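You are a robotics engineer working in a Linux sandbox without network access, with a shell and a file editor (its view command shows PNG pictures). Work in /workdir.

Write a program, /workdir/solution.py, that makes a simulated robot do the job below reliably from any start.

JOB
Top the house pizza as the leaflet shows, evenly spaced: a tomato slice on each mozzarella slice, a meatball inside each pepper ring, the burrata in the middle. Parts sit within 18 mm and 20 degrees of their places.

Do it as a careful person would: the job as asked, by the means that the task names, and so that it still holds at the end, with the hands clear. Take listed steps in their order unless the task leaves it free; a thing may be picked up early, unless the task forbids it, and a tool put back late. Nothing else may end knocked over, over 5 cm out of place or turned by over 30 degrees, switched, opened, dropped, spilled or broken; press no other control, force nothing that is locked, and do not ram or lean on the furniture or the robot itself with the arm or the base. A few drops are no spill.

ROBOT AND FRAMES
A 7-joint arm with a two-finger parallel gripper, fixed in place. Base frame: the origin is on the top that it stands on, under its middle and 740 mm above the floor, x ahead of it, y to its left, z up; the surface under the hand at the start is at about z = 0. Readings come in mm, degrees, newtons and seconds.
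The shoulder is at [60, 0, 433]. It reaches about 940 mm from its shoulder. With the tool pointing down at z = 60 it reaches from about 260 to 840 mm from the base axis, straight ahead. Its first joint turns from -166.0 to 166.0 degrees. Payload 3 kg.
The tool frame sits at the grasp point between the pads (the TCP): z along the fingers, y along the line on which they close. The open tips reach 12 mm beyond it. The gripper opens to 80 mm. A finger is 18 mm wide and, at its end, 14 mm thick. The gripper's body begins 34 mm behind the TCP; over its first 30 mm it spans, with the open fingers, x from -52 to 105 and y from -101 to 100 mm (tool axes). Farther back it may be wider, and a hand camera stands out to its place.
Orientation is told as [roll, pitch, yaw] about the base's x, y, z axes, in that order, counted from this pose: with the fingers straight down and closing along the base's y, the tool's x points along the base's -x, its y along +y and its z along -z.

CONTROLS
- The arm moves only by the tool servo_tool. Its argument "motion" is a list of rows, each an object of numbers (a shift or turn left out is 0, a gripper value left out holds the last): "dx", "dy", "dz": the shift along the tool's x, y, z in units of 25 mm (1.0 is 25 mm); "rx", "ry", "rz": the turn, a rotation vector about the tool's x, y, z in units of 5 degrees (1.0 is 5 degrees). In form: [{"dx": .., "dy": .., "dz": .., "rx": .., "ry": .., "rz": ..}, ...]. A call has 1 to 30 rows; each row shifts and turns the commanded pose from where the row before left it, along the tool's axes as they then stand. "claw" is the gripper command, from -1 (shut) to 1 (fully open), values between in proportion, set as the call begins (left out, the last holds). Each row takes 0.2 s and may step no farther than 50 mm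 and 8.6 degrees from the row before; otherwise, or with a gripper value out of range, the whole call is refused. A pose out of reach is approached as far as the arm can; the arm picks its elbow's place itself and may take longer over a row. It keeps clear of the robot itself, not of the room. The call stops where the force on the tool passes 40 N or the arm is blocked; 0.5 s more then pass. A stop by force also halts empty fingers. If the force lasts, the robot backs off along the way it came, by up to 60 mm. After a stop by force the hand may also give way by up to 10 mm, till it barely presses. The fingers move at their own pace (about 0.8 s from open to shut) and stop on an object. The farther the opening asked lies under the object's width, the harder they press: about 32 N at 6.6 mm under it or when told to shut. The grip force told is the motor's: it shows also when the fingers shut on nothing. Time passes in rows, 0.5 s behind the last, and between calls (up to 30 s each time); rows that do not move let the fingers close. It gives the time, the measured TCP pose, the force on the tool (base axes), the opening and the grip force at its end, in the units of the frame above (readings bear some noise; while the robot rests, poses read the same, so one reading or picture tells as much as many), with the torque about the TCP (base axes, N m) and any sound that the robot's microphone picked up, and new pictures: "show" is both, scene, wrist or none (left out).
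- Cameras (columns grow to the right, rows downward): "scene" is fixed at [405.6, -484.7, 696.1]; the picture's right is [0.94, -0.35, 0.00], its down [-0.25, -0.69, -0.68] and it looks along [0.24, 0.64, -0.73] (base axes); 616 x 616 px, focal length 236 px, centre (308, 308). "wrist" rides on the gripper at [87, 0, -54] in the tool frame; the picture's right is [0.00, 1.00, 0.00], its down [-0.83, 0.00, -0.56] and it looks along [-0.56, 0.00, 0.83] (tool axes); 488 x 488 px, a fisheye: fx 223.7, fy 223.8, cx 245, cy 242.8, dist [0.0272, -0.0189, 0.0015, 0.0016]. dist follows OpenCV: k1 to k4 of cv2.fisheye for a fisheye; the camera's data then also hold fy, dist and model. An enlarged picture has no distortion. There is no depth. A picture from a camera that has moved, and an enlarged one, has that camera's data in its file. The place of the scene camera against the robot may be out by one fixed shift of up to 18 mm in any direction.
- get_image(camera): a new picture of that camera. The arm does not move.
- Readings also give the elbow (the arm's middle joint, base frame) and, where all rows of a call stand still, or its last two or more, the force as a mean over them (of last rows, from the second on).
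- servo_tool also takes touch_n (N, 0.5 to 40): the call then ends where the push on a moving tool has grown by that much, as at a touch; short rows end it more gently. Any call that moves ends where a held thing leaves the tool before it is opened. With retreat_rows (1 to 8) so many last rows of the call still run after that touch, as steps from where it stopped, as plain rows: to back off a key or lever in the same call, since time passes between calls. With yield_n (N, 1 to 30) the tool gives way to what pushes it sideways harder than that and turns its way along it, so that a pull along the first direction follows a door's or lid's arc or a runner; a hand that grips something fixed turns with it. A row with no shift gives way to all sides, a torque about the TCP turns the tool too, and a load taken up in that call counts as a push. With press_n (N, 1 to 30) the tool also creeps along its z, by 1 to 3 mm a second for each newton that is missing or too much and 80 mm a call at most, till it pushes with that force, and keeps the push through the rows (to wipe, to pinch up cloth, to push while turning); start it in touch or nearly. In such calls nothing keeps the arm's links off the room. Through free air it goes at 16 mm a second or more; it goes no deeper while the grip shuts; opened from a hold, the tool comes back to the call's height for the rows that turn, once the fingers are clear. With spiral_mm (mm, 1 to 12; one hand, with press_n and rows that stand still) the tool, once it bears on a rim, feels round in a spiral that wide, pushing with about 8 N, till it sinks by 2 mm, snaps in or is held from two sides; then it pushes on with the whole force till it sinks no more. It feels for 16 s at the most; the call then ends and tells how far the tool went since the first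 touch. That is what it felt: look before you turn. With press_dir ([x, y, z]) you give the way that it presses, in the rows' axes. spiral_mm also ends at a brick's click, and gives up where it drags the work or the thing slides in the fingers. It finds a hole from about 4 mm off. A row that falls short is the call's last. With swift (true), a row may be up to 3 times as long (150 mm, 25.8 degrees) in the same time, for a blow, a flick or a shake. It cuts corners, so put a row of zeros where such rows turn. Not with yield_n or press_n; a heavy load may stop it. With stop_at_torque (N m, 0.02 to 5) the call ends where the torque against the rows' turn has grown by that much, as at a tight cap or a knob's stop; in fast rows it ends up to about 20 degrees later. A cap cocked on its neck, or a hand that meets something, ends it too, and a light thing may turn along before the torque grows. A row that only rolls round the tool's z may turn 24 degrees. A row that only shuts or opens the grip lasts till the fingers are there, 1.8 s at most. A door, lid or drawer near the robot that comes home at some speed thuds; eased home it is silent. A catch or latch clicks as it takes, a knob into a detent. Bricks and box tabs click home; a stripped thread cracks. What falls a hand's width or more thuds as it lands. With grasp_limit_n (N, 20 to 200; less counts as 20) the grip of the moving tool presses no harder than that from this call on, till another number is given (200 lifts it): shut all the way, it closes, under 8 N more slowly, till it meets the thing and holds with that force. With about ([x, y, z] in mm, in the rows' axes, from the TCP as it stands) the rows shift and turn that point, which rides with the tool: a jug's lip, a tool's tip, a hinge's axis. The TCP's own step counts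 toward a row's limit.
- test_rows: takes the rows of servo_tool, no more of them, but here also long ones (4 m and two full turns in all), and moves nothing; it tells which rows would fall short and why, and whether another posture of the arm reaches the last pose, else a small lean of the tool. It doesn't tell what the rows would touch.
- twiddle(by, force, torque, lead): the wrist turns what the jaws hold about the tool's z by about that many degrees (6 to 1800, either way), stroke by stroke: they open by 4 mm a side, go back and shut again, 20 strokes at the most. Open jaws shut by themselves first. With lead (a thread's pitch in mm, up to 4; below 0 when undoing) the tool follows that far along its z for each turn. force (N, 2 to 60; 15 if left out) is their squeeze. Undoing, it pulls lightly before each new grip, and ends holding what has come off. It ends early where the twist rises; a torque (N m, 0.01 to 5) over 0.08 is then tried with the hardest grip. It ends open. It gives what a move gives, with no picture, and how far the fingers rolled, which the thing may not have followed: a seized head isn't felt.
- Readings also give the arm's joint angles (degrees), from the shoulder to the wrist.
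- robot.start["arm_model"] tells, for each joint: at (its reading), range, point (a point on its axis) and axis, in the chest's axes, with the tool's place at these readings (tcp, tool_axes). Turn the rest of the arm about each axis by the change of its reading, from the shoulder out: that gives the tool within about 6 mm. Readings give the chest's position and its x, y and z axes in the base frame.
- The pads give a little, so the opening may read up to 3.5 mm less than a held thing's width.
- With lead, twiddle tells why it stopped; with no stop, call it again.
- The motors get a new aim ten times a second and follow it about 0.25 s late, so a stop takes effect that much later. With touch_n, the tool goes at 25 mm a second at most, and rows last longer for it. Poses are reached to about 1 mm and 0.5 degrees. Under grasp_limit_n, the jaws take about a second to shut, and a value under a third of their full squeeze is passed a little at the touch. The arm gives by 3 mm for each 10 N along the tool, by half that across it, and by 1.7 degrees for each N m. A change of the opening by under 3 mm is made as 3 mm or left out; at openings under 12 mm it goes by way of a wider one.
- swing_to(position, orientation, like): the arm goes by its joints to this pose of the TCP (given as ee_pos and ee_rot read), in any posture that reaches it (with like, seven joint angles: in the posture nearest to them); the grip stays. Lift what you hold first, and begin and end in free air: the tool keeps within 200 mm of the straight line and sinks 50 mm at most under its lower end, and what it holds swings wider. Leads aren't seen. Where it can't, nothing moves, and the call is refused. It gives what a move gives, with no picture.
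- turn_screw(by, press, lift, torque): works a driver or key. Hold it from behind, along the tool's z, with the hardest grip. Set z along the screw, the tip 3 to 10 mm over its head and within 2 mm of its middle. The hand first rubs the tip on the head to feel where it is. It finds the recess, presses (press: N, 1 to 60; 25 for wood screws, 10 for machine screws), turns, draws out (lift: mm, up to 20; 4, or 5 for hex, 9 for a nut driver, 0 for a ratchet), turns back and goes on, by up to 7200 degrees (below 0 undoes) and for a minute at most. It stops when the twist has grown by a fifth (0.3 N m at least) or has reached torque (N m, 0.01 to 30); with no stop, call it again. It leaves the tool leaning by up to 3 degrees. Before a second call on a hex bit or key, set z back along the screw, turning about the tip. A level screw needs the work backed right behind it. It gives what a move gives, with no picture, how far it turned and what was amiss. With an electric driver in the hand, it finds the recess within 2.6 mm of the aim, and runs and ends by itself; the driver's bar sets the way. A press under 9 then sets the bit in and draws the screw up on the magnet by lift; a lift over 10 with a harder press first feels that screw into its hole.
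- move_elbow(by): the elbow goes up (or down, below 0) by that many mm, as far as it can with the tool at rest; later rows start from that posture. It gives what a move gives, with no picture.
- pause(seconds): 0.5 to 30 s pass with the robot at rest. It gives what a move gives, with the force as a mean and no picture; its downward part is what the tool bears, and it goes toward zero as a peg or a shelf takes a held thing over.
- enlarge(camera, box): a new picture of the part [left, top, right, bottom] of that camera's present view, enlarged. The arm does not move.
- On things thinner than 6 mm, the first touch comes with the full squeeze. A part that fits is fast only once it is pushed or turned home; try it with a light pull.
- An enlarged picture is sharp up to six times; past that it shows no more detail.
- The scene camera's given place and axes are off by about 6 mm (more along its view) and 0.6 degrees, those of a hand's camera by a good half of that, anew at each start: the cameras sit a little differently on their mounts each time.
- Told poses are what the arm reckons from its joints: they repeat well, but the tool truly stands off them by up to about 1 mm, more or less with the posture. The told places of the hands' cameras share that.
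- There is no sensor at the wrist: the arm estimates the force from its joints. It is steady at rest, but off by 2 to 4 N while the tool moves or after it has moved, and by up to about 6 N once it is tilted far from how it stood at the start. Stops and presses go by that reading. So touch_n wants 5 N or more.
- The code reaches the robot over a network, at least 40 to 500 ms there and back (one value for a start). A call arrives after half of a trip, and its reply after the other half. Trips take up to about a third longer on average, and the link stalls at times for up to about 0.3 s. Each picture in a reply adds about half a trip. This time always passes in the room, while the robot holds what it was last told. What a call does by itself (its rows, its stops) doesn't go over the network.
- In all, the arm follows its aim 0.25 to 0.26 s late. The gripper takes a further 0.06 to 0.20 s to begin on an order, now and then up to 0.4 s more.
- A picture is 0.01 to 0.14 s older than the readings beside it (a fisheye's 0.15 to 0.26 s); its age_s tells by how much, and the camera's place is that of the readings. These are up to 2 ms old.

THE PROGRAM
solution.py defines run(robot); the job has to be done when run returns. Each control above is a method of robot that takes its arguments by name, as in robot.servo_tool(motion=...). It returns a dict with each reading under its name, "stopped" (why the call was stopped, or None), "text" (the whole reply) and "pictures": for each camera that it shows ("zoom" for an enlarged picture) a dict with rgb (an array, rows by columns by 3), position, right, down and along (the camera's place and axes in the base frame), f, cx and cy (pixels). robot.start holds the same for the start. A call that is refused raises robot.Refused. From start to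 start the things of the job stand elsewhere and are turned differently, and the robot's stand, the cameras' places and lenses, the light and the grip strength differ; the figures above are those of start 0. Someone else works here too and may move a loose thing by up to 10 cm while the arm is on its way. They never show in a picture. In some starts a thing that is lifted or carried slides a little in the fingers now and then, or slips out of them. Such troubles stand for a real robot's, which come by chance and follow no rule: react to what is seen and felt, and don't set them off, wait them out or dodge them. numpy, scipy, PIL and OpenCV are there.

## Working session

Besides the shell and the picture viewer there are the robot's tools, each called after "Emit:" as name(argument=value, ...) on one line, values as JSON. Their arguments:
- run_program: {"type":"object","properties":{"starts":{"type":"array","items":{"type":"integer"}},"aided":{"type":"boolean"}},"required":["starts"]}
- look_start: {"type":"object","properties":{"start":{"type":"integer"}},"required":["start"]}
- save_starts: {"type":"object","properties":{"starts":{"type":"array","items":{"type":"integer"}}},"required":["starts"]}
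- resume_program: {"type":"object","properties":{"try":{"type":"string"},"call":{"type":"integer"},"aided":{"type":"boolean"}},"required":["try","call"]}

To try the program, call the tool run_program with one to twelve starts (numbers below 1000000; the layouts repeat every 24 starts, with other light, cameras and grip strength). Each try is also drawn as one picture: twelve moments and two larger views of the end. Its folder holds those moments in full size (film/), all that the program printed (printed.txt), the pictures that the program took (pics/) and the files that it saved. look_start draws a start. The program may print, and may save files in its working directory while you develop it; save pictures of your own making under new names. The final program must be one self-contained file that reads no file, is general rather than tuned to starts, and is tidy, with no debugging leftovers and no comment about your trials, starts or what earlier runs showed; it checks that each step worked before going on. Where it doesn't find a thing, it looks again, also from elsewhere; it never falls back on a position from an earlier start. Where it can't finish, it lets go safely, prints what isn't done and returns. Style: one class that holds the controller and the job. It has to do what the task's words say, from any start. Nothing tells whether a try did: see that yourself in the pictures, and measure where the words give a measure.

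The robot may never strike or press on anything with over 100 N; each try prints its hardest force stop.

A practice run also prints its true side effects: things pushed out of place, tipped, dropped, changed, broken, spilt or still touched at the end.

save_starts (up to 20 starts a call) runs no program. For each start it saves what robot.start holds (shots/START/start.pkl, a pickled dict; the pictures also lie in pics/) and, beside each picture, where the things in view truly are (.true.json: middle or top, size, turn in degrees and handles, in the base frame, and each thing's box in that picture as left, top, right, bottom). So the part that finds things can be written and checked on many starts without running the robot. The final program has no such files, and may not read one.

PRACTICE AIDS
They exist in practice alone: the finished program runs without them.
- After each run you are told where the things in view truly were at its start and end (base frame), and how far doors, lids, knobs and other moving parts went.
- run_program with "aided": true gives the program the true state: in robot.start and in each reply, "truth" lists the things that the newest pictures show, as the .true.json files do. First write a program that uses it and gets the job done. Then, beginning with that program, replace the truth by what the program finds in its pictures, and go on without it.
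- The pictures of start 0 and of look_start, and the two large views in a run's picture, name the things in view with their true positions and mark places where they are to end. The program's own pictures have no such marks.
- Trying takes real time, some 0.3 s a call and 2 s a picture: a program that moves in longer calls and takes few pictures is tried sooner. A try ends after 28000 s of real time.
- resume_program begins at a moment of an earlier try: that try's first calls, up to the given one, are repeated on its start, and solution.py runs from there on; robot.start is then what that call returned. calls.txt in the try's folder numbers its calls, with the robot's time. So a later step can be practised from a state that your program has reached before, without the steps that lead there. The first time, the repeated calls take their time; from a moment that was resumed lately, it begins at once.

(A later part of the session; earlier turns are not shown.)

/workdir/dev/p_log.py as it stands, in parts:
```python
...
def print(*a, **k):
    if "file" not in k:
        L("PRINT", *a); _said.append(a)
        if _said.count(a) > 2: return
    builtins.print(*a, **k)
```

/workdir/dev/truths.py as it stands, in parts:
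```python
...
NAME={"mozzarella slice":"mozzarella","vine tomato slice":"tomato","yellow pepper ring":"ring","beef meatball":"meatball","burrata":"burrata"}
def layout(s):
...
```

```bash
cd /workdir; cat dev/p_job.py; cat dev/p_see.py
```

```text
    # ---------------------------------------------------------------- looking about

    def look_at(self, point, radius=33.0, height=170.0, yaw=None):
        """Looks at a spot from as nearly above as the room and the line of sight allow."""
        yaws, leans, rise, aside, angle = self.combinations(
            range(0, 360, 20), (0, 20), (0, 70, 160, 250), (0, 0.15, 0.35, 0.55), range(0, 360, 60))
        eyes = point + (height + rise)[:, None] * (UP + aside[:, None] * self.heading(angle))
        poses = self.poses_for(eyes, CAMERA, np.c_[yaws, leans, 0 * yaws])
        sight = np.einsum("nij,ni->nj", self.axes(poses), point - eyes)
        ahead = np.degrees(np.arctan2(-sight[:, 0], sight[:, 2]))
        rim = point + radius * self.heading(np.arange(0, 360, 45))
        hidden = 1 - self.in_sight(eyes[:, None], rim).mean(1)
        costs = (60 * aside + 0.08 * rise + 0.4 * leans + 150 * hidden
                 + 0.08 * np.abs(poses[:, 3] - (self.pose()[3] if yaw is None else yaw)))
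        costs[(ahead < -12) | (ahead > 34)] = np.inf
        _, index = self.best_pose(poses, costs, 80, approach=(0, -15))
        if index is None:
            raise Setback("there is no place to look from")
        self.travel(poses[index])
        self.look()

    def survey_pose(self, point, yaw):
        """A pose above everything, with the camera as nearly over the point as the arm allows."""
        position = point + CAMERA[0] * self.heading(yaw)
        bearing = self.bearing(position)
        position = SHOULDER + np.clip(self.apart(position, SHOULDER), 380, 680) * self.heading(bearing)
        yaw = np.clip(self.wrist_yaw(yaw, position), bearing + YAW_SPAN[0] + 10, bearing + YAW_SPAN[1] - 10)
        return np.r_[position[:2], SURVEY_HEIGHT, yaw, 0, 0]

    def survey(self):
        """Finds the board, the pizza, the leaflet and the toppings from high above."""
        self.withdraw()
        pose = self.pose()
        if self.leaflet is None:
            self.move(np.r_[pose[:2], max(pose[2], SURVEY_HEIGHT), pose[3:]])
        self.find_board()
        poses = [self.survey_pose(self.board.centre + ahead * self.heading(self.board.yaw + turn), self.board.yaw + turn)
                 for turn, ahead in ((0, 120), (90, -40), (180, 120), (270, -40))]
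        poses.sort(key=lambda view: view[3])
        if abs(poses[-1][3] - self.pose()[3]) < abs(poses[0][3] - self.pose()[3]):
            poses.reverse()
        views = []
        for pose in poses:
            self.travel(pose)
            views.append(self.take_view())
        self.map_out(views)

    # ---------------------------------------------------------------- the plan

    def plan_point(self, angle):
        return self.pizza if angle is None else self.pizza + PLAN_RADIUS * self.heading(self.plan_top + angle)

    def nearest(self, kind, point, within):
        near = [thing for thing in self.things if thing.kind == kind and self.apart(thing.centre, point) < within]
        return min(near, key=lambda thing: self.apart(thing.centre, point), default=None)

    def places(self, kind):
        """The leaflet's places for a topping, each with what lies beneath it and what fills it."""
        places = []
        for angle in STEPS[kind]:
            point = self.plan_point(angle)
            beneath = self.nearest(BENEATH.get(kind), point, PLACE_TOLERANCE)
            if beneath is None:
                thing = None if kind in BENEATH else self.nearest(kind, point, PLACE_TOLERANCE)
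            else:
                thing = self.nearest(kind, beneath.centre, STACK_TOLERANCE)
                if thing is not None and self.apart(thing.centre, point) > PLACE_TOLERANCE + 5:
                    thing = None
                point = beneath.centre
            places.append(SimpleNamespace(point=point, beneath=beneath, thing=thing))
        return places

    def open_places(self, kind):
        return [place for place in self.places(kind) if place.thing is None]

    def loose_things(self):
        placed = [place.thing for kind in STEPS for place in self.places(kind)]
        return [thing for thing in self.things if not any(thing is other for other in placed)]

    def spare_places(self, near):
        """Free spots on the board where a topping can be put down and taken again from above."""
        along, across = self.combinations(np.arange(-290, 291, 20), np.arange(-120, 121, 20))
        points = (self.board.centre + along[:, None] * self.heading(self.board.yaw)
                  + across[:, None] * self.heading(self.board.yaw + 90))
        room = np.min([self.apart(points, self.pizza) - PAN_RADIUS - 15, self.apart(points, SHOULDER) - 270,
                       760 - self.apart(points, SHOULDER), self.plate_distance(points + 80 * UP) - 50,
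                       self.leaflet_distance(points + 40 * UP) - 50]
                      + [self.apart(points, thing.centre) - KINDS[thing.kind].radius for thing in self.things], axis=0)
        order = np.argsort(self.apart(points, near) - 10 * np.minimum(room, 55))
        return [SimpleNamespace(point=points[index], beneath=None) for index in order[:40:3] if room[index] > 34]

    # ---------------------------------------------------------------- taking and putting

    def carried(self, thing, pose):
        """How a thing sits in the hand once it is gripped at this pose."""
        axes = self.axes(pose)
        offset = (thing.centre - pose[:3]) @ axes * [1, 0, 1]
        return SimpleNamespace(kind=thing.kind, offset=offset, up=thing.up @ axes, origin=thing.centre,
                               outline=offset + self.outline(thing.kind, thing.up) @ axes, aside=False)

    def plan_grasp(self, thing, like=None):
        """The cost, the pose and the opening of the best way to take a thing."""
        size = KINDS[thing.kind]
        yaws, leans, cants, shift, lift = self.combinations(
            np.arange(0, 360, 7.5), (0, 8, -8, 15, -15, 21, -21, 25, 28, 32), (0, 7, -7, 13, -13) if size.ball else 0,
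            (0, -3, 3) if size.ball else (0, -3, 3, -6, 6), (0, 1.5, 3, 5))
        angles = np.c_[yaws, leans, cants]
        axes = self.axes(angles)
        up = thing.up @ axes
        if size.ball:
            targets = thing.centre - axes[..., 2] * (TIP + size.tips - size.height / 2)
        else:
            reach = TIP * np.abs(up[:, 2]) + HALF_PAD * np.abs(up[:, 0])
            targets = thing.centre + thing.up * (reach + size.tips - size.height / 2)[:, None]
        targets = targets + shift[:, None] * self.heading(yaws) + lift[:, None] * UP
        poses = self.poses_for(targets, np.zeros(3), angles)
        level_lean, level_cant = self.level_angles(up)
        costs = (0.3 * np.abs(leans) + 0.7 * np.abs(level_lean) + 0.5 * np.maximum(-level_lean, 0)
                 + 0.5 * np.abs(cants) + 2 * np.abs(level_cant)
                 + 0.35 * shift ** 2 + 3 * lift + 0.02 * np.abs(poses[:, 3] - self.bearing(poses) - 30))
        if like is not None:
            costs += 0.2 * np.abs(poses[:, 3:] - like[3:]).sum(1)
        best = (np.inf, None, None)
        for gap, extra in ((7.0, 0), (4.5, 12)):
            opening = 2 * (size.radius + gap)
            if best[0] > costs.min() + extra:
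                cost, index = self.best_pose(poses, costs + extra, opening, ignore=self.stack(thing))
                if cost < best[0]:
                    best = (cost, poses[index], opening)
        return best

    def stack(self, thing):
        """A thing together with what it lies on."""
        return [thing] + [other for other in self.things if thing.kind == "tomato" and other.kind == "mozzarella"
                          and self.apart(thing.centre, other.centre) < 25]

    def plan_release(self, places, like=None):
        """The pose at which to let go of the held thing on one of the places; None if none has room."""
        held = self.held
        lean, cant = self.level_angles(held.up)
        yaws, tilt, uncant, shift = self.combinations(np.arange(0, 360, 6), (0, -5, 5, -10, 10), (0, cant / 2), (0, -3, 3))
        angles = np.c_[yaws, lean + tilt, cant - uncant]
        upward = self.axes(angles)[:, 2].T
        hang = -((held.outline - held.offset) @ upward).min(0)
        fingers = -(self.hand_points(self.release_opening()) @ upward).min(0)
        best = (np.inf, None)
        for place in places:
            floor = top = SAUCE_TOP if self.apart(place.point, self.pizza) < PAN_RADIUS else BOARD_TOP
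            if place.beneath is not None:
                top += KINDS[place.beneath.kind].height
                floor = floor if place.beneath.kind == "ring" else top
            targets = np.r_[place.point[:2], floor + 0.5] + hang[:, None] * UP + shift[:, None] * self.heading(yaws)
            poses = self.poses_for(targets, held.offset, angles)
            poses[:, 2] = np.maximum(poses[:, 2], top + 1.5 + fingers)
            costs = (1.2 * np.hypot(tilt, uncant) + 0.2 * np.hypot(*angles[:, 1:].T) + 3 * np.abs(shift)
                     + 0.03 * np.abs(poses[:, 3] - self.pose()[3]) + 0.01 * self.apart(place.point, held.origin))
            if like is not None:
                costs += 0.2 * np.abs(poses - like).sum(1)
            cost, index = self.best_pose(poses, costs, self.release_opening(), [place.beneath], held.outline)
            if cost < best[0]:
                best = (cost, poses[index])
        return best[1]

    def release_opening(self):
        return 2 * KINDS[self.held.kind].radius + 7

    def expect(self, thing):
        if not any(thing is other for other in self.things):
            raise Setback(f"the {thing.kind} is not where it was")

    def pick(self, thing):
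        """Takes a thing, looking at it from above and once more just before the hand goes down."""
        _, grasp, _ = self.plan_grasp(thing)
        self.look_at(thing.centre, KINDS[thing.kind].radius + 6, yaw=None if grasp is None else grasp[3])
        for final in (False, True):
            self.expect(thing)
            _, grasp, opening = self.plan_grasp(thing, like=grasp)
            if grasp is None:
                raise Setback(f"there is no room to take the {thing.kind}")
            if abs(self.reading["width"] - opening) > 2:
                self.set_opening(opening)
            self.travel(self.backed_off(grasp, HOVER))
            if not final:
                self.look()
        if self.lower(grasp) > 2.5:
            self.failed_poses.append(grasp)
            raise Setback(f"the fingers met something at the {thing.kind}")
        self.set_opening(KINDS[thing.kind].grip - min(thing.tries - 1, 3))
        self.wait(2.0)
        self.held = self.carried(thing, self.pose())
        self.things = [other for other in self.things if other is not thing]
        self.move(self.backed_off(grasp, 12), 4.0)
        self.move(self.backed_off(grasp, HOVER), 15.0)
        self.check_hold()

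    def put(self):
        """Puts the held thing on one of its places, or on the board if the hand has no room there."""
        kind, release = self.held.kind, None
        for final in (False, True):
            chosen = None if self.held.aside else self.plan_release(self.open_places(kind), like=release)
            release = self.plan_release(self.spare_places(self.held.origin), like=release) if chosen is None else chosen
            if release is None:
                raise Setback(f"there is no room to put the {kind} down")
            self.travel(self.backed_off(release, HOVER))
            if not final:
                self.check_hold()
        if self.lower(release) > 9:
            self.failed_poses.append(release)
            raise Setback(f"the {kind} met something on its way down")
        centre = self.let_go()
        self.look_at(centre, height=190.0)

    def set_down(self):
        """Lowers the held thing where the hand is until it touches, and lets go."""
        pose = self.pose()
        pose[2] = -(self.held.outline @ self.axes(pose)[2]).min()
        self.move(pose, 2.0, touch=7)
        self.let_go()

    def let_go(self):
        """Opens the hand, draws it back and gives where the held thing should now lie."""
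        position, axes = self.tool_frame()
        kind, centre = self.held.kind, position + axes @ self.held.offset
        self.set_opening(self.release_opening())
        self.held = None
        self.things.append(self.new_thing(kind, centre))
        self.move(self.backed_off(self.pose(), 15), 4.0)
        self.withdraw()
        return centre

    # ---------------------------------------------------------------- the job

    def unfinished(self):
        return [kind for kind in STEPS if self.open_places(kind)]

    def advance(self):
        """Makes the next move of the job; gives False once nothing is left to do."""
        if self.pizza is None:
            self.survey()
        if self.held is not None:
            self.put()
            return True
        if not self.unfinished():
            self.look_at(self.pizza + SAUCE_TOP * UP, SAUCE_RADIUS, height=260.0)
            return bool(self.unfinished())
        kind = self.unfinished()[0]
        loose = self.loose_things()
        strays = [thing for thing in loose if self.apart(thing.centre, self.pizza) < PAN_RADIUS]
        if strays:
            thing = max(strays, key=lambda stray: stray.centre[2] + KINDS[stray.kind].height / 2)
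        else:
            stock = [thing for thing in loose if thing.kind == kind]
            if not stock:
                self.survey()
                raise Setback(f"no {kind} was in sight")
            thing = max(stock, key=lambda other: min(self.plan_grasp(other)[0], 100) - 50 * other.tries)
        thing.tries += 1
        self.pick(thing)
        self.held.aside = thing.kind != kind
        return True

    def attempt(self, step):
        """Runs a step, and gives None if it met a setback."""
        try:
            return step()
        except (Setback, self.robot.Refused) as setback:
            print(f"Setback: {setback}.")
            return None

    def run(self):
        setbacks = 0
        for _ in range(MOST_MOVES):
            more = self.attempt(self.advance)
            if more is None:
                setbacks += 1
                self.attempt(self.withdraw)
                self.attempt(self.look)
            if more is False or setbacks > MOST_SETBACKS:
                break
        self.finish()

    def finish(self):
        """Puts down whatever is still held, takes the hand clear and tells what is not done."""
        if self.held is not None:
            self.held.aside = True
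            self.attempt(self.put)
        if self.held is not None:
            self.attempt(self.set_down)
        self.attempt(self.withdraw)
        left = list(STEPS) if self.pizza is None else self.unfinished()
        print("Not done: " + ", ".join(left) if left else "The pizza is topped.")

    # ---------------------------------------------------------------- pictures

    @staticmethod
    def ramp(values, zero, one):
        """A soft threshold that runs from 0 to 1 between two values."""
        return np.clip((values - zero) / (one - zero), 0, 1)

    def take_view(self):
        """A picture from the hand camera, taken at rest."""
        self.servo([{}], show="wrist")
        return self.develop(self.reading["pictures"]["wrist"])

    def develop(self, picture):
        """A picture's camera, corrected for its mount, and its colour maps."""
        axes = np.c_[picture["right"], picture["down"], picture["along"]]
        rows, columns = np.indices(picture["rgb"].shape[:2])
        in_lens = np.hypot(columns - picture["cx"], rows - picture["cy"]) < 0.48 * len(rows)
        smooth = cv2.GaussianBlur(picture["rgb"].astype(np.float32), (0, 0), 0.7)
        logs = np.log(smooth + 6) - self.colour_cast
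        red, warm = logs[..., 0] - logs[..., 1], logs[..., 1] - logs[..., 2]
        hue, chroma = np.degrees(np.arctan2(warm, red)), np.hypot(red, warm)
        ramp = self.ramp
        maps = {
            "green": ramp(red, -0.1, -0.3) * ramp(warm, 0.05, 0.2),
            "yellow": ramp(warm, 0.35, 0.7) * ramp(red, -0.2, 0.05) * ramp(hue, 42, 60),
            "red": ramp(red, 0.1, 0.32) * ramp(hue - 25 * ramp(red, 0.6, 1.1), 33, 23),
            "brown": ramp(chroma, 0.15, 0.35) * ramp(chroma, 1.05, 0.8) * ramp(hue, 19, 29) * ramp(hue, 68, 52),
            "white": 1.6 * logs.min(-1),
            "pale": ramp(chroma, 0.3, 0.2),
        }
        return SimpleNamespace(
            picture=picture, logs=logs, maps=maps, in_lens=in_lens,
            clear=in_lens & (rows < picture["cy"] + FINGER_ROW * picture["f"]),
            eye=picture["position"] + axes @ self.mount_error[:3],
            axes=axes @ Rotation.from_rotvec(self.mount_error[3:], degrees=True).as_matrix())

    @staticmethod
    def project(view, points):
        """The columns and the rows of points in a fisheye picture."""
        x, y, z = np.moveaxis((points - view.eye) @ view.axes, -1, 0)
        picture, aside = view.picture, np.hypot(x, y) + 1e-9
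        angle = np.minimum(np.arctan2(aside, z), 1.5)
        scale = angle * np.polyval([*picture["dist"][::-1], 1], angle ** 2) / aside
        return picture["cx"] + picture["f"] * scale * x, picture["cy"] + picture["fy"] * scale * y

    def sample(self, view, points, *images):
        """The values of maps of a picture where these points appear."""
        columns, rows = self.project(view, points)
        return [ndimage.map_coordinates(image.astype(np.float32), [rows, columns], order=1) for image in images]

    def in_sight(self, eyes, points):
        """Whether neither the robot's plate nor the leaflet hides the points from the eyes."""
        share = np.linspace(0.02, 1, 25).reshape((-1,) + (1,) * max(eyes.ndim, points.ndim))
        line = points + share * (eyes - points)
        return np.minimum(self.plate_distance(line), self.leaflet_distance(line)).min(0) > 0

    def trace(self, view, colour, points, normals, reach):
        """How far along each normal the colour falls off most, and whether it clearly does."""
        offsets = np.linspace(-reach, reach, 41)
        lines = points[:, None] + offsets[:, None] * normals[:, None]
        values, clear = self.sample(view, lines, view.maps[colour], view.clear)
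        pixel = np.linalg.norm(points.mean(0) - view.eye) / view.picture["f"]
        blur = max(pixel, 0.6) / (offsets[1] - offsets[0])
        fall = -ndimage.gaussian_filter1d(values, blur, order=1, mode="nearest") * blur * 3.5
        peak = (fall * (1 - 0.4 * (offsets / reach) ** 2)).argmax(1)
        near = np.maximum(fall, 0) ** 4 * (np.abs(np.arange(len(offsets)) - peak[:, None]) <= 2 * blur)
        seen = (clear.min(1) > 0.5) & self.in_sight(view.eye, points + 3 * normals)
        return near @ offsets / (near.sum(1) + 1e-12), seen & (fall.max(1) > 0.2), seen

    @staticmethod
    def robust_fit(design, offsets, usable, spread, tolerance):
        """Least squares that sets outliers aside; spread is how far each unknown is expected from 0."""
        weights, scale = usable.astype(float), 4 * tolerance
        for _ in range(8):
            normal = design.T @ (weights[:, None] * design) + np.diag((tolerance / np.asarray(spread)) ** 2)
            solution = np.linalg.solve(normal, design.T @ (weights * offsets))
            misfit = offsets - design @ solution
            scale = max(0.6 * scale, tolerance)
            weights = usable / (1 + (misfit / scale) ** 2) ** 2
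        return solution, usable & (np.abs(misfit) < 1.3 * tolerance)

    def overhead(self, view, centre, extent, cell, *images):
        """A level grid around a centre, and maps of a picture as seen from straight above on it."""
        line = np.arange(-extent, extent + 1, cell)
        grid = centre + np.stack([*np.meshgrid(line, line, indexing="ij"), np.zeros((len(line),) * 2)], -1)
        return grid, self.sample(view, grid, *images)

    @staticmethod
    def ring_mean(image, clear, inner, outer):
        """The mean of what is in view between two radii (in cells) around each cell."""
        reach = int(np.ceil(outer))
        radius = np.hypot(*np.mgrid[-reach:reach + 1, -reach:reach + 1])
        kernel = ((radius >= inner) & (radius <= outer)).astype(np.float32)
        share = cv2.filter2D(clear, -1, kernel / kernel.sum())
        mean = cv2.filter2D(image * clear, -1, kernel / kernel.sum()) / np.maximum(share, 1e-3)
        return np.where(share > 0.45, mean, np.nan)

    @staticmethod
    def peaks(score, least, spacing):
        """The cells of the local maxima of a score, best first."""
        score = np.nan_to_num(score, nan=-1.0)
        cells = np.argwhere((score == ndimage.maximum_filter(score, spacing)) & (score > least))
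        return [tuple(cell) for cell in cells[np.argsort(-score[tuple(cells.T)])]]

    # ---------------------------------------------------------------- finding the toppings

    def candidates(self, view):
        """Spots in a picture that have a topping's colour and about its size."""
        names = ("white", "pale", "yellow", "red", "brown")
        grid, (clear, *flat) = self.overhead(view, np.r_[view.eye[:2], 22], min(1.5 * view.eye[2], 600), CELL,
                                             view.clear, *(view.maps[name] for name in names))
        flat = dict(zip(names, flat))
        clear = clear * (self.off_board(grid) < SEARCH_MARGIN).astype(np.float32)
        found = []
        for kind in ("mozzarella", "ring", "tomato", "meatball"):
            image, radius = flat[KINDS[kind].colour], KINDS[kind].radius / CELL
            inside = self.ring_mean(image, clear, 0.75 * radius * (kind == "ring"), (1 if kind == "ring" else 0.8) * radius)
            score = inside - self.ring_mean(image, clear, 1.1 * radius, 1.5 * radius)
            if kind == "mozzarella":
                score *= self.ring_mean(flat["pale"], clear, 0, 0.7 * radius) > 0.7
            found += [(kind, grid[cell]) for cell in self.peaks(score, 0.22, int(1.5 * radius))[:10]]
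        return found

    def settle(self, kind, eye, point):
        """Where on the line of sight through a point a topping would rest, and its up direction."""
        for _ in range(3):
            height, up = self.resting(kind, point)
            point = eye + (point - eye) * (height - eye[2]) / (point[2] - eye[2])
        return point, up

    def fit_outline(self, view, kind, centre, up):
        """Moves a topping's middle across the line of sight until its outline fits the picture."""
        size, angle = KINDS[kind], np.radians(np.arange(0, 360, 7.5))
        model = self.outline(kind, up)
        terms = [np.cos(angle), np.sin(angle), np.ones_like(angle)]
        terms += [wave(order * angle) for order in (2, 4) for wave in (np.cos, np.sin)]
        spread = (8, 8, 0.4, 0.25, 0.25) + (0.5 if kind == "ring" else 0.01,) * 2
        for reach in (10, 7, 5):
            distance, sight = np.linalg.norm(centre - view.eye), self.unit(centre - view.eye)
            across = self.unit(np.cross(view.axes[:, 1], sight))
            frame = np.array([across, np.cross(sight, across)])
            normals = np.c_[terms[0], terms[1]] @ frame
            flat = (model - np.outer(model @ sight, sight)) * (distance / (distance + model @ sight))[:, None]
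            points = centre + normals * (flat @ normals.T).max(0)[:, None]
            tolerance = 0.7 + 0.002 * distance
            offsets, usable, seen = self.trace(view, size.colour, points, normals, reach)
            change, fits = self.robust_fit(np.transpose(terms), offsets, usable, spread, tolerance)
            centre = centre + change[:2] @ frame
        core = centre + 0.62 * (points - centre) * np.sqrt(np.linspace(0.02, 1, 8))[:, None, None]
        return SimpleNamespace(kind=kind, centre=centre, seen=seen.mean(), support=fits.sum() / max(seen.sum(), 1),
                               growth=change[2] / size.radius, shape=change[3:], core=core.reshape(-1, 3), frame=frame)
```

```bash
cd /workdir; cat dev/bench.py dev/data.py dev/t4.py dev/t5.py dev/show.py dev/sub.py dev/fake.py dev/fk.sh dev/truths.py; ls runs/017_start46 runs/017_start46/pics | head -40; head -c 2500 runs/017_start46/meta.jsonl; cat runs/017_start46/pics/002_wrist.json 2>/dev/null
```

```text
import sys,os,glob,pickle,time; sys.path.insert(0,'/workdir/dev'); from data import *; import cv2
from types import SimpleNamespace as NS
from scipy import optimize
from scipy.spatial.transform import Rotation as Rot
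src=''.join(open(f'/workdir/dev/{p}.py').read() for p in('p_head','p_motion','p_see','p_job'))
import types; S=types.ModuleType('S'); exec(compile(src,'sol','exec'),S.__dict__); open('/tmp/sol.py','w').write(src)
def known(run):
    """a controller that knows board, pizza, leaflet and cast from the truth"""
    M=shots(run); c=S.PizzaTopper(NS(start={}))
    for m in M[:8]:
        for t in m['truth']:
            if t['name']=='topping board': c.board=NS(centre=np.r_[t['centre'][:2],0.],yaw=t['yaw'])
            if t['name']=='sauced pizza': c.pizza=np.r_[t['centre'][:2],0.]
            if 'leaflet' in t['name']:
                back=c.heading(t['yaw']+90); c.leaflet=NS(foot=np.r_[t['centre'][:2],0.]-back*96.5,axes=np.c_[c.heading(t['yaw']),back,S.UP])
    L=[]
    for m in M[2:5]:
        v=c.develop(cam.load(m['file'])); g,(cl,*l)=c.overhead(v,c.board.centre,450,10,v.clear,*np.moveaxis(v.logs,-1,0)); o=c.off_board(g)
        L.append(np.stack(l,-1)[(cl>.99)&(o>15)&(o<90)])
    L=np.vstack(L); L-=L.mean(1,keepdims=True); c.colour_cast=np.median(L,0).astype('f')
    return c,M
def things(m): return [NS(kind=NAME[t['name']],centre=np.array(t['centre'],float),up=S.UP,t=t) for t in m['truth'] if t['name'] in NAME]
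RUNS=sorted(glob.glob('/workdir/runs/01[5-7]*'))
import json,glob,sys,numpy as np
sys.path.insert(0,'/workdir/dev'); import cam
from truths import NAME
def shots(run):
    run=run if '/' in run else '/workdir/runs/'+run
    files=sorted(glob.glob(run+'/pics/*_wrist.png'),key=lambda f:int(f.split('/')[-1].split('_')[0]))[1:]
    out=[]
    for l,f in zip(open(run+'/meta.jsonl'),files):
        m=json.loads(l); m['file']=f; out.append(m)
    return out
from bench import *
R=[]
for run in RUNS:
    c,M=known(run); last=None; t0=time.time()
    for m in M:
        if m['ee_pos'][2]<60 or (last is not None and np.linalg.norm(np.subtract(m['ee_pos'],last))<8): continue
        last=m['ee_pos']; v=c.develop(cam.load(m['file'])); T=things(m); c.things=T
        if m['held']: continue
        C=c.candidates(v); hit=set()
        for kind,p in C:
            near=[t for t in T if S.KINDS[t.kind].colour==S.KINDS[kind].colour and np.linalg.norm(np.cross(t.centre-v.eye,c.unit(p-v.eye)))<14]
            k=near[0].kind if near else kind
            q,up=c.settle(k,v.eye,p); f=c.fit_outline(v,k,q,up); q,_=c.settle(k,v.eye,f.centre)
            w,=c.sample(v,f.core,v.maps[S.KINDS[k].colour]); X=np.c_[(f.core-f.centre)@f.frame.T,np.ones(len(w))]; rough=np.std(w-X@np.linalg.lstsq(X,w,rcond=None)[0])
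            d=np.linalg.norm(q-v.eye); ang=np.degrees(np.arccos((v.eye[2]-q[2])/d))
            if near: hit.add(id(near[0]))
            R.append(dict(run=run[-11:],n=m['n'],kind=k,true=bool(near),cand=True,d=d,ang=ang,seen=f.seen,support=f.support,growth=f.growth,shape=f.shape,rough=rough,mean=w.mean(),err=(q-near[0].centre) if near else q,t=near[0].t if near else None,onp=c.apart(q,c.pizza)<110,eye=v.eye,axes=v.axes,fc=f.centre))
        for t in T:
            if id(t) in hit: continue
            rim=t.centre+(S.KINDS[t.kind].radius+8)*c.heading(np.arange(0,360,45.)); d=np.linalg.norm(t.centre-v.eye)
            if c.sample(v,rim,v.clear)[0].min()>.9 and c.in_sight(v.eye,rim).all():
                R.append(dict(run=run[-11:],n=m['n'],kind=t.kind,true=True,cand=False,d=d,ang=np.degrees(np.arccos((v.eye[2]-t.centre[2])/d)),t=t.t,onp=c.apart(t.centre,c.pizza)<110))
    print(run[-11:],round(time.time()-t0),end='; ',flush=True)
pickle.dump(R,open('/tmp/R.pkl','wb'))
import pickle,numpy as np
R=pickle.load(open('/tmp/R.pkl','rb')); P=lambda a,q=(1,10,50,90,99):np.percentile(a,q).round(2).tolist() if len(a) else None
for k in('burrata','mozzarella','ring','tomato','meatball'):
  for onp in (False,True):
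    A=[r for r in R if r['kind']==k and r['ang']<50 and r['onp']==onp]; T=[r for r in A if r['true'] and r['cand'] and r['seen']>.7]; F=[r for r in A if not r['true'] and r['seen']>.5]; Mi=[r for r in A if not r['cand']]
    print(k,'onpizza' if onp else '','true',len(T),'missed',len(Mi),'false',len(F))
    print('   sup',P([r['support'] for r in T]),'grow',P([r['growth'] for r in T],(1,50,99)),'mean',P([r['mean'] for r in T],(1,50)),'err',P([np.hypot(*r['err'][:2]) for r in T],(50,90,99)),'rough',P([r['rough'] for r in T]) if k in('burrata','mozzarella') else '')
    if F: print('   FALSE sup',P([r['support'] for r in F],(50,90,99,100)),[(r['run'],r['n'],round(r['support'],2),round(r['growth'],2),round(float(r['mean']),2)) for r in sorted(F,key=lambda r:-r['support'])[:3]])
import sys,cv2,numpy as np; sys.path.insert(0,'/workdir/dev'); from data import *
cols,size=int(sys.argv[1]),int(sys.argv[2]); ims=[]
for a in sys.argv[3:]:
    run,ns=a.split(':'); S=shots(run)
    for n in ns.split(','):
        m=S[int(n)]; im=cv2.resize(cv2.imread(m['file']),(size,size),interpolation=cv2.INTER_AREA if size<488 else cv2.INTER_CUBIC)
        cv2.putText(im,f"{run[4:]} {n} {m['tag'][-14:]}",(3,14),0,0.45,(0,255,255),1); ims.append(im)
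while len(ims)%cols: ims.append(ims[0]*0)
cv2.imwrite('/workdir/dev/m.png',np.vstack([np.hstack(ims[i:i+cols]) for i in range(0,len(ims),cols)]))
def sub(path,*pairs):
    path='/workdir/dev/'+path; p=open(path).read()
    for a,b in pairs:
        assert a in p,(path,a)
        p=p.replace(a,b)
    open(path,'w').write(p)
def between(path,a,b,new):
    path='/workdir/dev/'+path; p=open(path).read(); i=p.index(a); j=p.index(b,i+1) if b else len(p)
    open(path,'w').write(p[:i]+new+p[j:])
"""Kinematic fake robot giving truth only: for checking the planner offline."""
import sys,pickle,copy,time,numpy as np
sys.path.insert(0,'/workdir'); sys.path.insert(0,'/workdir/dev')
from scipy.spatial.transform import Rotation as Rot
from truths import layout,NAME
TD=np.diag([-1.,1,-1])
class Fake:
    class Refused(Exception): pass
    def __init__(s,n):
        st=pickle.load(open(f'/workdir/shots/{n}/start.pkl','rb')); s.T=copy.deepcopy(layout(n))
        s.p=np.array(st['ee_pos'],float); s.R=TD.copy(); s.w=80.; s.held=None; s.start=s.read(); s.start.update({k:st[k] for k in ('arm_model','chest position')})
    def read(s):
        if s.held: s.held[0]['centre']=(s.p+s.R@s.held[1]).tolist()
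        return dict(ee_pos=s.p.round(1).tolist(),ee_rot=Rot.from_matrix(s.R@TD).as_euler('xyz',degrees=True).tolist(),width=s.w,grasp_force=0,contact_force=[0,0,0],time_s=0,stopped=None,text='',truth=copy.deepcopy(s.T),**{'joint angles':s.j()})
    def servo_tool(s,motion,claw=None,**k):
        assert len(motion)<=30
        if claw is not None:
            w=(claw+1)*40
            if w<s.w:
                for t in s.T:
                    if t['name'] in NAME and np.linalg.norm(t['centre']-s.p)<16 and w<t['size'][0]: s.held=(t,(t['centre']-s.p)@s.R)
            else: s.held=None
            s.w=w
        for r in motion:
            d=np.array([r.get(a,0) for a in('dx','dy','dz')])*25; v=np.array([r.get(a,0) for a in('rx','ry','rz')])*5
            assert np.linalg.norm(d)<=50 and np.linalg.norm(v)<=8.6
            s.p=s.p+s.R@d; s.R=s.R@Rot.from_rotvec(v,degrees=True).as_matrix()
        return s.read()
    def j(s):
        b=np.degrees(np.arctan2(s.p[1],s.p[0]-60)); y=np.degrees(np.arctan2(-s.R[0,1],s.R[1,1]))
        return [b,40,getattr(s,'j3',0),100,0,30,-((y-b-46+180)%360-180+46)]
    def swing_to(s,position,orientation,like): print('  swing',s.p.round(),round(like[2])); return s.read()
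    def pause(s,seconds): return s.read()
if __name__=='__main__':
    import os; os.makedirs('/tmp/fake',exist_ok=True)
    bots={n:Fake(n) for n in map(int,sys.argv[1:])}
    os.chdir('/tmp/fake'); import solution
    for n,b in bots.items():
        t=time.time(); solution.L('=====',n); print('==',n); solution.run(b); print('  time',round(time.time()-t))
python3 /workdir/dev/fake.py "$@" 2>&1 | uniq | paste -sd' ' | tr -s ' ' | cut -c1-2500; grep -E "=====|lower|PRINT" /tmp/fake/log.txt | awk '/=====/{printf "\n%s: ",$2;n=0} /PRINT/{if(!s[$0 n]++ && $2!="The") printf "%s ",$0} /lower/{n++; l=$6; c=$7; gsub(/[\]\)]/,"",c); if (l+0>25.5||l+0<-0.5||c+0>1||c+0<-1) printf "%s%s%s%s%s%s  ",$2,$3,$4,$5,$6,$7} END{print ""}' | sed 's/\.0//g; s/[()]//g' | cut -c1-420; grep -c lower /tmp/fake/log.txt
import json,glob,numpy as np
NAME={"mozzarella slice":"mozzarella","vine tomato slice":"tomato","yellow pepper ring":"ring","beef meatball":"meatball","burrata":"burrata"}
def layout(s):
    T={}
    for k in range(s%24,200,24):
        for f in glob.glob(f'shots/{k}/pics/000_*.true.json'):
            for t in json.load(open(f))['things']:
                if 'centre' in t: T[(t['name'],tuple(np.round(np.array(t['centre'])/6)))]=t
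    for f in sorted(glob.glob('runs/*/meta.jsonl')):
        if int(f.split('start')[1].split('/')[0])%24==s%24:
            for l in list(open(f))[:6]:
                m=json.loads(l)
                if m['tag'].startswith('survey') or 'survey' in m['tag'][:16]:
                    for t in m['truth'] or []:
                        if 'size' in t and not any(k[0]==t['name'] for k in T): T[(t['name'],0)]=t
    out=[]
    for t in T.values():
        if not any(o['name']==t['name'] and np.linalg.norm(np.subtract(o['centre'],t['centre']))<15 for o in out): out.append(t)
    return out
runs/017_start46:
calls.txt
film
film.png
log.txt
meta.jsonl
pics
printed.txt
solution.py

runs/017_start46/pics:
000_scene.json
000_scene.png
000_wrist.json
000_wrist.png
002_wrist.json
002_wrist.png
006_wrist.json
006_wrist.png
009_wrist.json
009_wrist.png
013_wrist.json
013_wrist.png
017_wrist.json
017_wrist.png
019_wrist.json
019_wrist.png
023_wrist.json
023_wrist.png
027_wrist.json
027_wrist.png
039_wrist.json
039_wrist.png
042_wrist.json
042_wrist.png
054_wrist.json
054_wrist.png
059_wrist.json
059_wrist.png
063_wrist.json
{"n": 0, "tag": "survey/find_board", "t": 1.8, "ee_pos": [460.4, -76.0, 390.3], "ee_rot": [0.0, 0.0, 0.0], "width": 80.0, "force": 0.0, "truth": [{"name": "mozzarella slice", "centre": [580.0, -159.0, 6.0], "size": [54.0, 54.0, 12.0], "yaw": -136.0, "tilt": 0, "foot_top_z": [0.0, 12.0]}, {"name": "mozzarella slice", "centre": [440.0, -9.0, 18.0], "size": [54.0, 54.0, 12.0], "yaw": 125.0, "tilt": 0, "foot_top_z": [12.0, 24.0]}, {"name": "mozzarella slice", "centre": [378.0, 54.0, 18.0], "size": [54.0, 54.0, 12.0], "yaw": 84.0, "tilt": 0, "foot_top_z": [12.0, 24.0]}, {"name": "vine tomato slice", "centre": [677.0, -60.0, 5.0], "size": [44.0, 44.0, 10.0], "yaw": 112.0, "tilt":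 0, "foot_top_z": [0.0, 10.0]}, {"name": "vine tomato slice", "centre": [379.0, -69.0, 17.0], "size": [44.0, 44.0, 10.0], "yaw": -28.0, "tilt": 0, "foot_top_z": [12.0, 22.0]}, {"name": "vine tomato slice", "centre": [301.0, -37.0, 17.0], "size": [44.0, 44.0, 10.0], "yaw": -179.0, "tilt": 0, "foot_top_z": [12.0, 22.0]}, {"name": "yellow pepper ring", "centre": [795.0, 212.0, 19.0], "size": [53.0, 50.0, 13.0], "yaw": -134.0, "tilt": 0, "foot_top_z": [12.0, 25.0]}, {"name": "yellow pepper ring", "centre": [716.0, 268.0, 19.0], "size": [53.0, 50.0, 13.0], "yaw": -94.0, "tilt": 0, "foot_top_z": [12.0, 25.0]}, {"name": "yellow pepper ring", "centre": [638.0, 378.0, 19.0], "size": [53.0, 50.0, 13.0], "yaw": 3.0, "tilt": 0, "foot_top_z": [12.0, 25.0]}, {"name": "beef meatball", "centre": [880.0, 178.0, 14.0], "size": [32.0, 32.0, 27.0], "yaw": -73.0, "tilt": 0, "foot_top_z": [0.0, 27.0]}, {"name": "beef meatball", "centre": [788.0, 312.0, 26.0], "size": [32.0, 32.0, 27.0], "yaw": -58.0, "tilt": 0, "foot_top_z": [12.0, 39.0]}, {"name": "beef meatball", "centre": [761.0, 383.0, 26.0], "size": [32.0, 32.0, 27.0], "yaw": 64.0, "tilt": 0, "foot_top_z": [12.0, 39.0]}, {"name": "burrata", "centre": [716.0, 435.0, 34.0], "size": [50.0, 50.0, 43.0], "yaw": 49.0, "tilt": 0, "foot_top_z": [12.0, 55.0]}, {"name": "sauced pizza", "centre": [569.0, 138.0, 21.0], "size": [274.0, 274.0, 17.0], "yaw": 45.0, "tilt": 0, "foot_top_z": [12.0, 29.0]}], "held": null}
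{"n": 1, "tag": "survey/find_board", "t": 6.5, "ee_pos": [448.5, 326.1, 390.2], "ee_rot": [0.0, -0.1, 39.8], "width": 80.0, "force": 0.1, "truth": [{"name": "mozzarella slice", "centre": [580.0, -159.0, 6.0], "size": [54.0, 54.0, 12.0], "yaw": -136.0, "tilt": 0, "foot_top_z": [0.0, 12.0]}, {"name": "mozzarella slice", "centre": [440.0, -9.0, 18.0], "size"{"position": [373.5, -76.9, 443.9], "right": [-0.0002, 1.0, -0.0004], "down": [0.8269, 0.0005, 0.5623], "along": [0.5623, -0.0002, -0.8269], "f": 223.7, "cx": 245.0, "cy": 242.8, "fy": 223.8, "dist": [0.0272, -0.0189, 0.0015, 0.0016], "model": "fisheye", "age_s": 0.194}
```

```bash
cd /workdir; grep picture runs/017_start46/log.txt | head -30; python3 dev/show.py 3 488 017_start46:0,1,2,3,4,5
```

```text
      picture 0 survey/find_board [460.4, -76.0, 390.3, 0.0, 0.0]
      picture 1 survey/find_board [448.5, 326.1, 390.2, 39.8, -0.1]
      picture 2 survey [599.1, 108.7, 390.5, -44.8, 0.0]
      picture 3 survey [681.3, 274.6, 389.7, 45.0, 0.4]
      picture 4 survey [532.6, 175.8, 390.5, 134.9, -0.4]
      picture 5 survey [440.1, -4.1, 389.7, 181.3, 0.2]
      picture 6 pick/look_at/look [628.9, 434.4, 149.3, 179.7, -0.1]
      picture 7 pick/look [704.2, 436.9, 119.2, 172.7, 8.2]
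      picture 8 pick/check_hold [704.0, 437.0, 119.6, 172.4, 8.1]
      picture 9 put/check_hold [556.7, 139.4, 130.9, 173.7, 7.7]
      picture 10 put/look_at/look [482.0, 138.9, 180.9, 180.1, 0.3]
      picture 11 pick/look_at/look [444.7, 110.4, 134.3, 40.2, -0.1]
      picture 12 pick/look [379.0, 53.7, 110.7, 37.8, -0.2]
      picture 13 pick/check_hold [377.4, 54.2, 111.0, 37.8, 0.0]
      picture 14 put/check_hold [546.2, 69.9, 122.8, 47.7, 0.1]
      picture 15 look [546.2, 69.9, 122.8, 47.7, 0.1]
      picture 16 pick/look_at/look [566.3, 148.8, 145.2, 60.0, 0.1]
      picture 17 pick/look [523.2, 73.4, 121.5, 52.7, 0.0]
      picture 18 pick/check_hold [523.6, 73.1, 122.0, 52.7, 0.0]
      picture 19 put/check_hold [545.2, 70.0, 123.2, 54.0, -0.1]
      picture 20 put/look_at/look [588.2, 145.3, 165.7, 60.1, 0.1]
      picture 21 pick/look_at/look [661.4, -129.7, 121.5, 20.1, -0.1]
      picture 22 pick/look [580.6, -158.7, 99.4, 14.9, 0.0]
      picture 23 pick/check_hold [580.9, -158.8, 99.7, 15.4, 0.3]
      picture 24 look [580.9, -158.8, 99.6, 15.4, 0.3]
      picture 25 pick/look_at/look [664.2, -131.1, 122.2, 19.8, -0.1]
      picture 26 pick/look [581.5, -161.6, 99.4, 14.8, 0.1]
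      picture 27 pick/check_hold [582.5, -160.2, 99.6, 14.8, 0.1]
      picture 28 put/check_hold [640.1, 151.2, 122.8, 12.1, 0.0]
      picture 29 put/look_at/look [721.7, 182.1, 166.0, 19.8, 0.3]
```

View /workdir/dev/m.png

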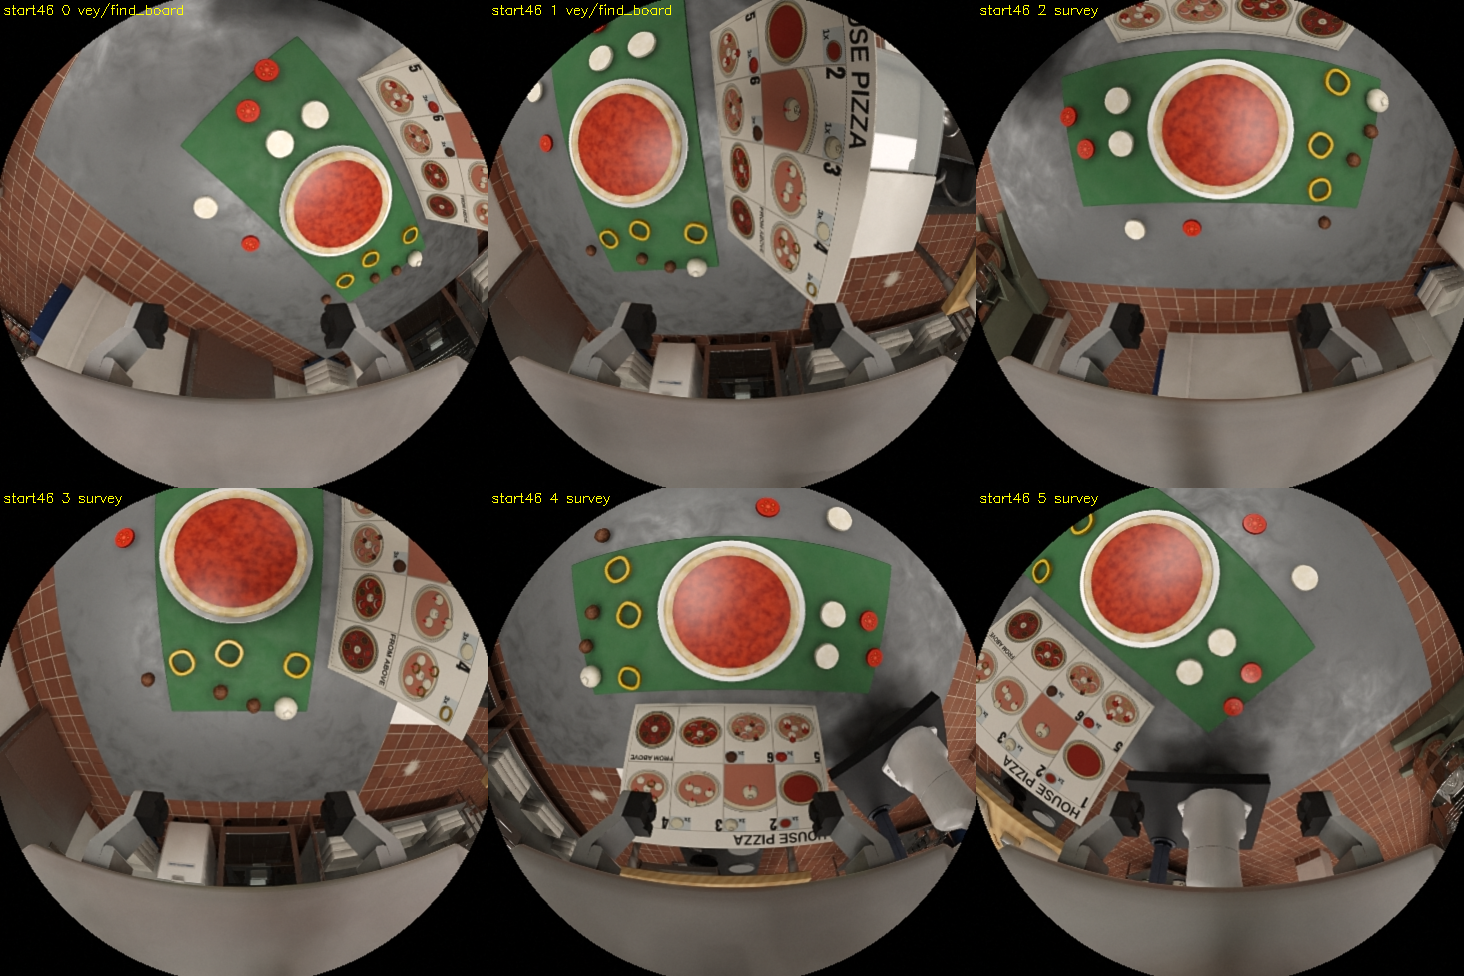

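```bash
cd /workdir; python3 -c "
import cv2
im=cv2.imread('dev/leaflet.png'); print(im.shape); cv2.imwrite('dev/m.png',cv2.resize(im,(1050,int(1050*im.shape[0]/im.shape[1])),interpolation=cv2.INTER_AREA))"
python3 - <<'E'
import sys; sys.path.insert(0,'dev')
from truths import *
for s in range(24):
    T=layout(s); d={t['name']:t for t in T}
    b=d.get('topping board'); p=d.get('sauced pizza'); l=[t for t in T if 'leaflet' in t['name']]
    out=f"{s:2d} "
    if b: out+=f"board {b['centre'][:2]} {b['yaw']} "
    if p and b:
        a=np.radians(b['yaw']); R=np.array([[np.cos(a),np.sin(a)],[-np.sin(a),np.cos(a)]])
        out+=f"pizza rel {(R@(np.array(p['centre'][:2])-b['centre'][:2])).round()} yaw {p['yaw']-b['yaw']} "
    if l and p:
        a=np.radians(p['yaw']); R=np.array([[np.cos(a),np.sin(a)],[-np.sin(a),np.cos(a)]])
        out+=f"leaf rel {(R@(np.array(l[0]['centre'][:2])-p['centre'][:2])).round()} yaw {(l[0]['yaw']-p['yaw']+180)%360-180} tilt {l[0].get('tilt')}"
    print(out, len([t for t in T if t['name'] in NAME]))
E
```

```text
(1188, 1680, 3)
 0 board [300.0, 400.0] 90.0 pizza rel [ 0. -5.] yaw 0.0 leaf rel [-16. 195.] yaw 13.0 tilt 12 13
 1 board [250.0, 450.0] 90.0 pizza rel [ 0. -5.] yaw 0.0 leaf rel [  6. 275.] yaw 0.0 tilt 0 13
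 2 board [424.0, 283.0] 45.0 pizza rel [ 0. -6.] yaw 0.0 leaf rel [-37. 283.] yaw -1.0 tilt 0 13
 3 board [495.0, 212.0] 45.0 pizza rel [ 0. -4.] yaw 0.0 leaf rel [  3. 274.] yaw -1.0 tilt 0 13
 4 board [300.0, 500.0] 90.0 pizza rel [ 0. -5.] yaw 0.0 leaf rel [ -4. 288.] yaw 2.0 tilt 0 13
 5 board [300.0, 500.0] 90.0 pizza rel [ 0. -5.] yaw 0.0 leaf rel [ -4. 289.] yaw -1.0 tilt 0 13
 6 board [300.0, 400.0] 90.0 pizza rel [ 0. -5.] yaw 0.0 leaf rel [ 48. 283.] yaw -1.0 tilt 0 13
 7 board [250.0, 450.0] 90.0 pizza rel [ 0. -5.] yaw 0.0 leaf rel [-15. 295.] yaw 2.0 tilt 0 13
 8 board [300.0, 400.0] 90.0 pizza rel [ 0. -5.] yaw 0.0 leaf rel [ 81. 297.] yaw -1.0 tilt 0 13
 9 board [566.0, 141.0] -135.0 pizza rel [-0. -6.] yaw 0.0 leaf rel [-23. 288.] yaw -2.0 tilt 0 13
10 board [300.0, 350.0] 90.0 pizza rel [ 0. -5.] yaw 0.0 leaf rel [204. 318.] yaw 4.0 tilt 0 13
11 board [250.0, 450.0] 90.0 pizza rel [ 0. -5.] yaw 0.0  13
12 board [250.0, 400.0] 90.0 pizza rel [ 0. -5.] yaw 0.0 leaf rel [ 37. 285.] yaw 3.0 tilt 0 13
13 board [250.0, 500.0] 90.0 pizza rel [ 0. -5.] yaw 0.0 leaf rel [-67. 280.] yaw 1.0 tilt 0 13
14 board [566.0, 212.0] -135.0 pizza rel [-0. -6.] yaw 0.0 leaf rel [-31. 294.] yaw 1.0 tilt 0 13
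15 board [250.0, 500.0] 90.0 pizza rel [ 0. -5.] yaw 0.0 leaf rel [ 29. 277.] yaw 1.0 tilt 0 13
16 board [495.0, 212.0] 45.0 pizza rel [ 0. -4.] yaw 0.0  13
17 board [300.0, 450.0] 90.0 pizza rel [ 0. -5.] yaw 0.0 leaf rel [ -2. 283.] yaw 0.0 tilt 0 13
18 board [300.0, 400.0] 90.0 pizza rel [ 0. -5.] yaw 0.0  13
19 board [250.0, 500.0] 90.0 pizza rel [ 0. -5.] yaw 0.0  13
20 board [300.0, 450.0] 90.0 pizza rel [ 0. -5.] yaw 0.0  13
21 board [300.0, 450.0] 90.0 pizza rel [ 0. -5.] yaw 0.0 leaf rel [ 37. 281.] yaw 1.0 tilt 0 13
22 board [566.0, 142.0] 45.0 pizza rel [-1. -5.] yaw 0.0 leaf rel [ 16. 292.] yaw -1.0 tilt 0 13
23 board [424.0, 283.0] 45.0 pizza rel [ 0. -6.] yaw 0.0 leaf rel [-30. 291.] yaw 2.0 tilt 0 13
```

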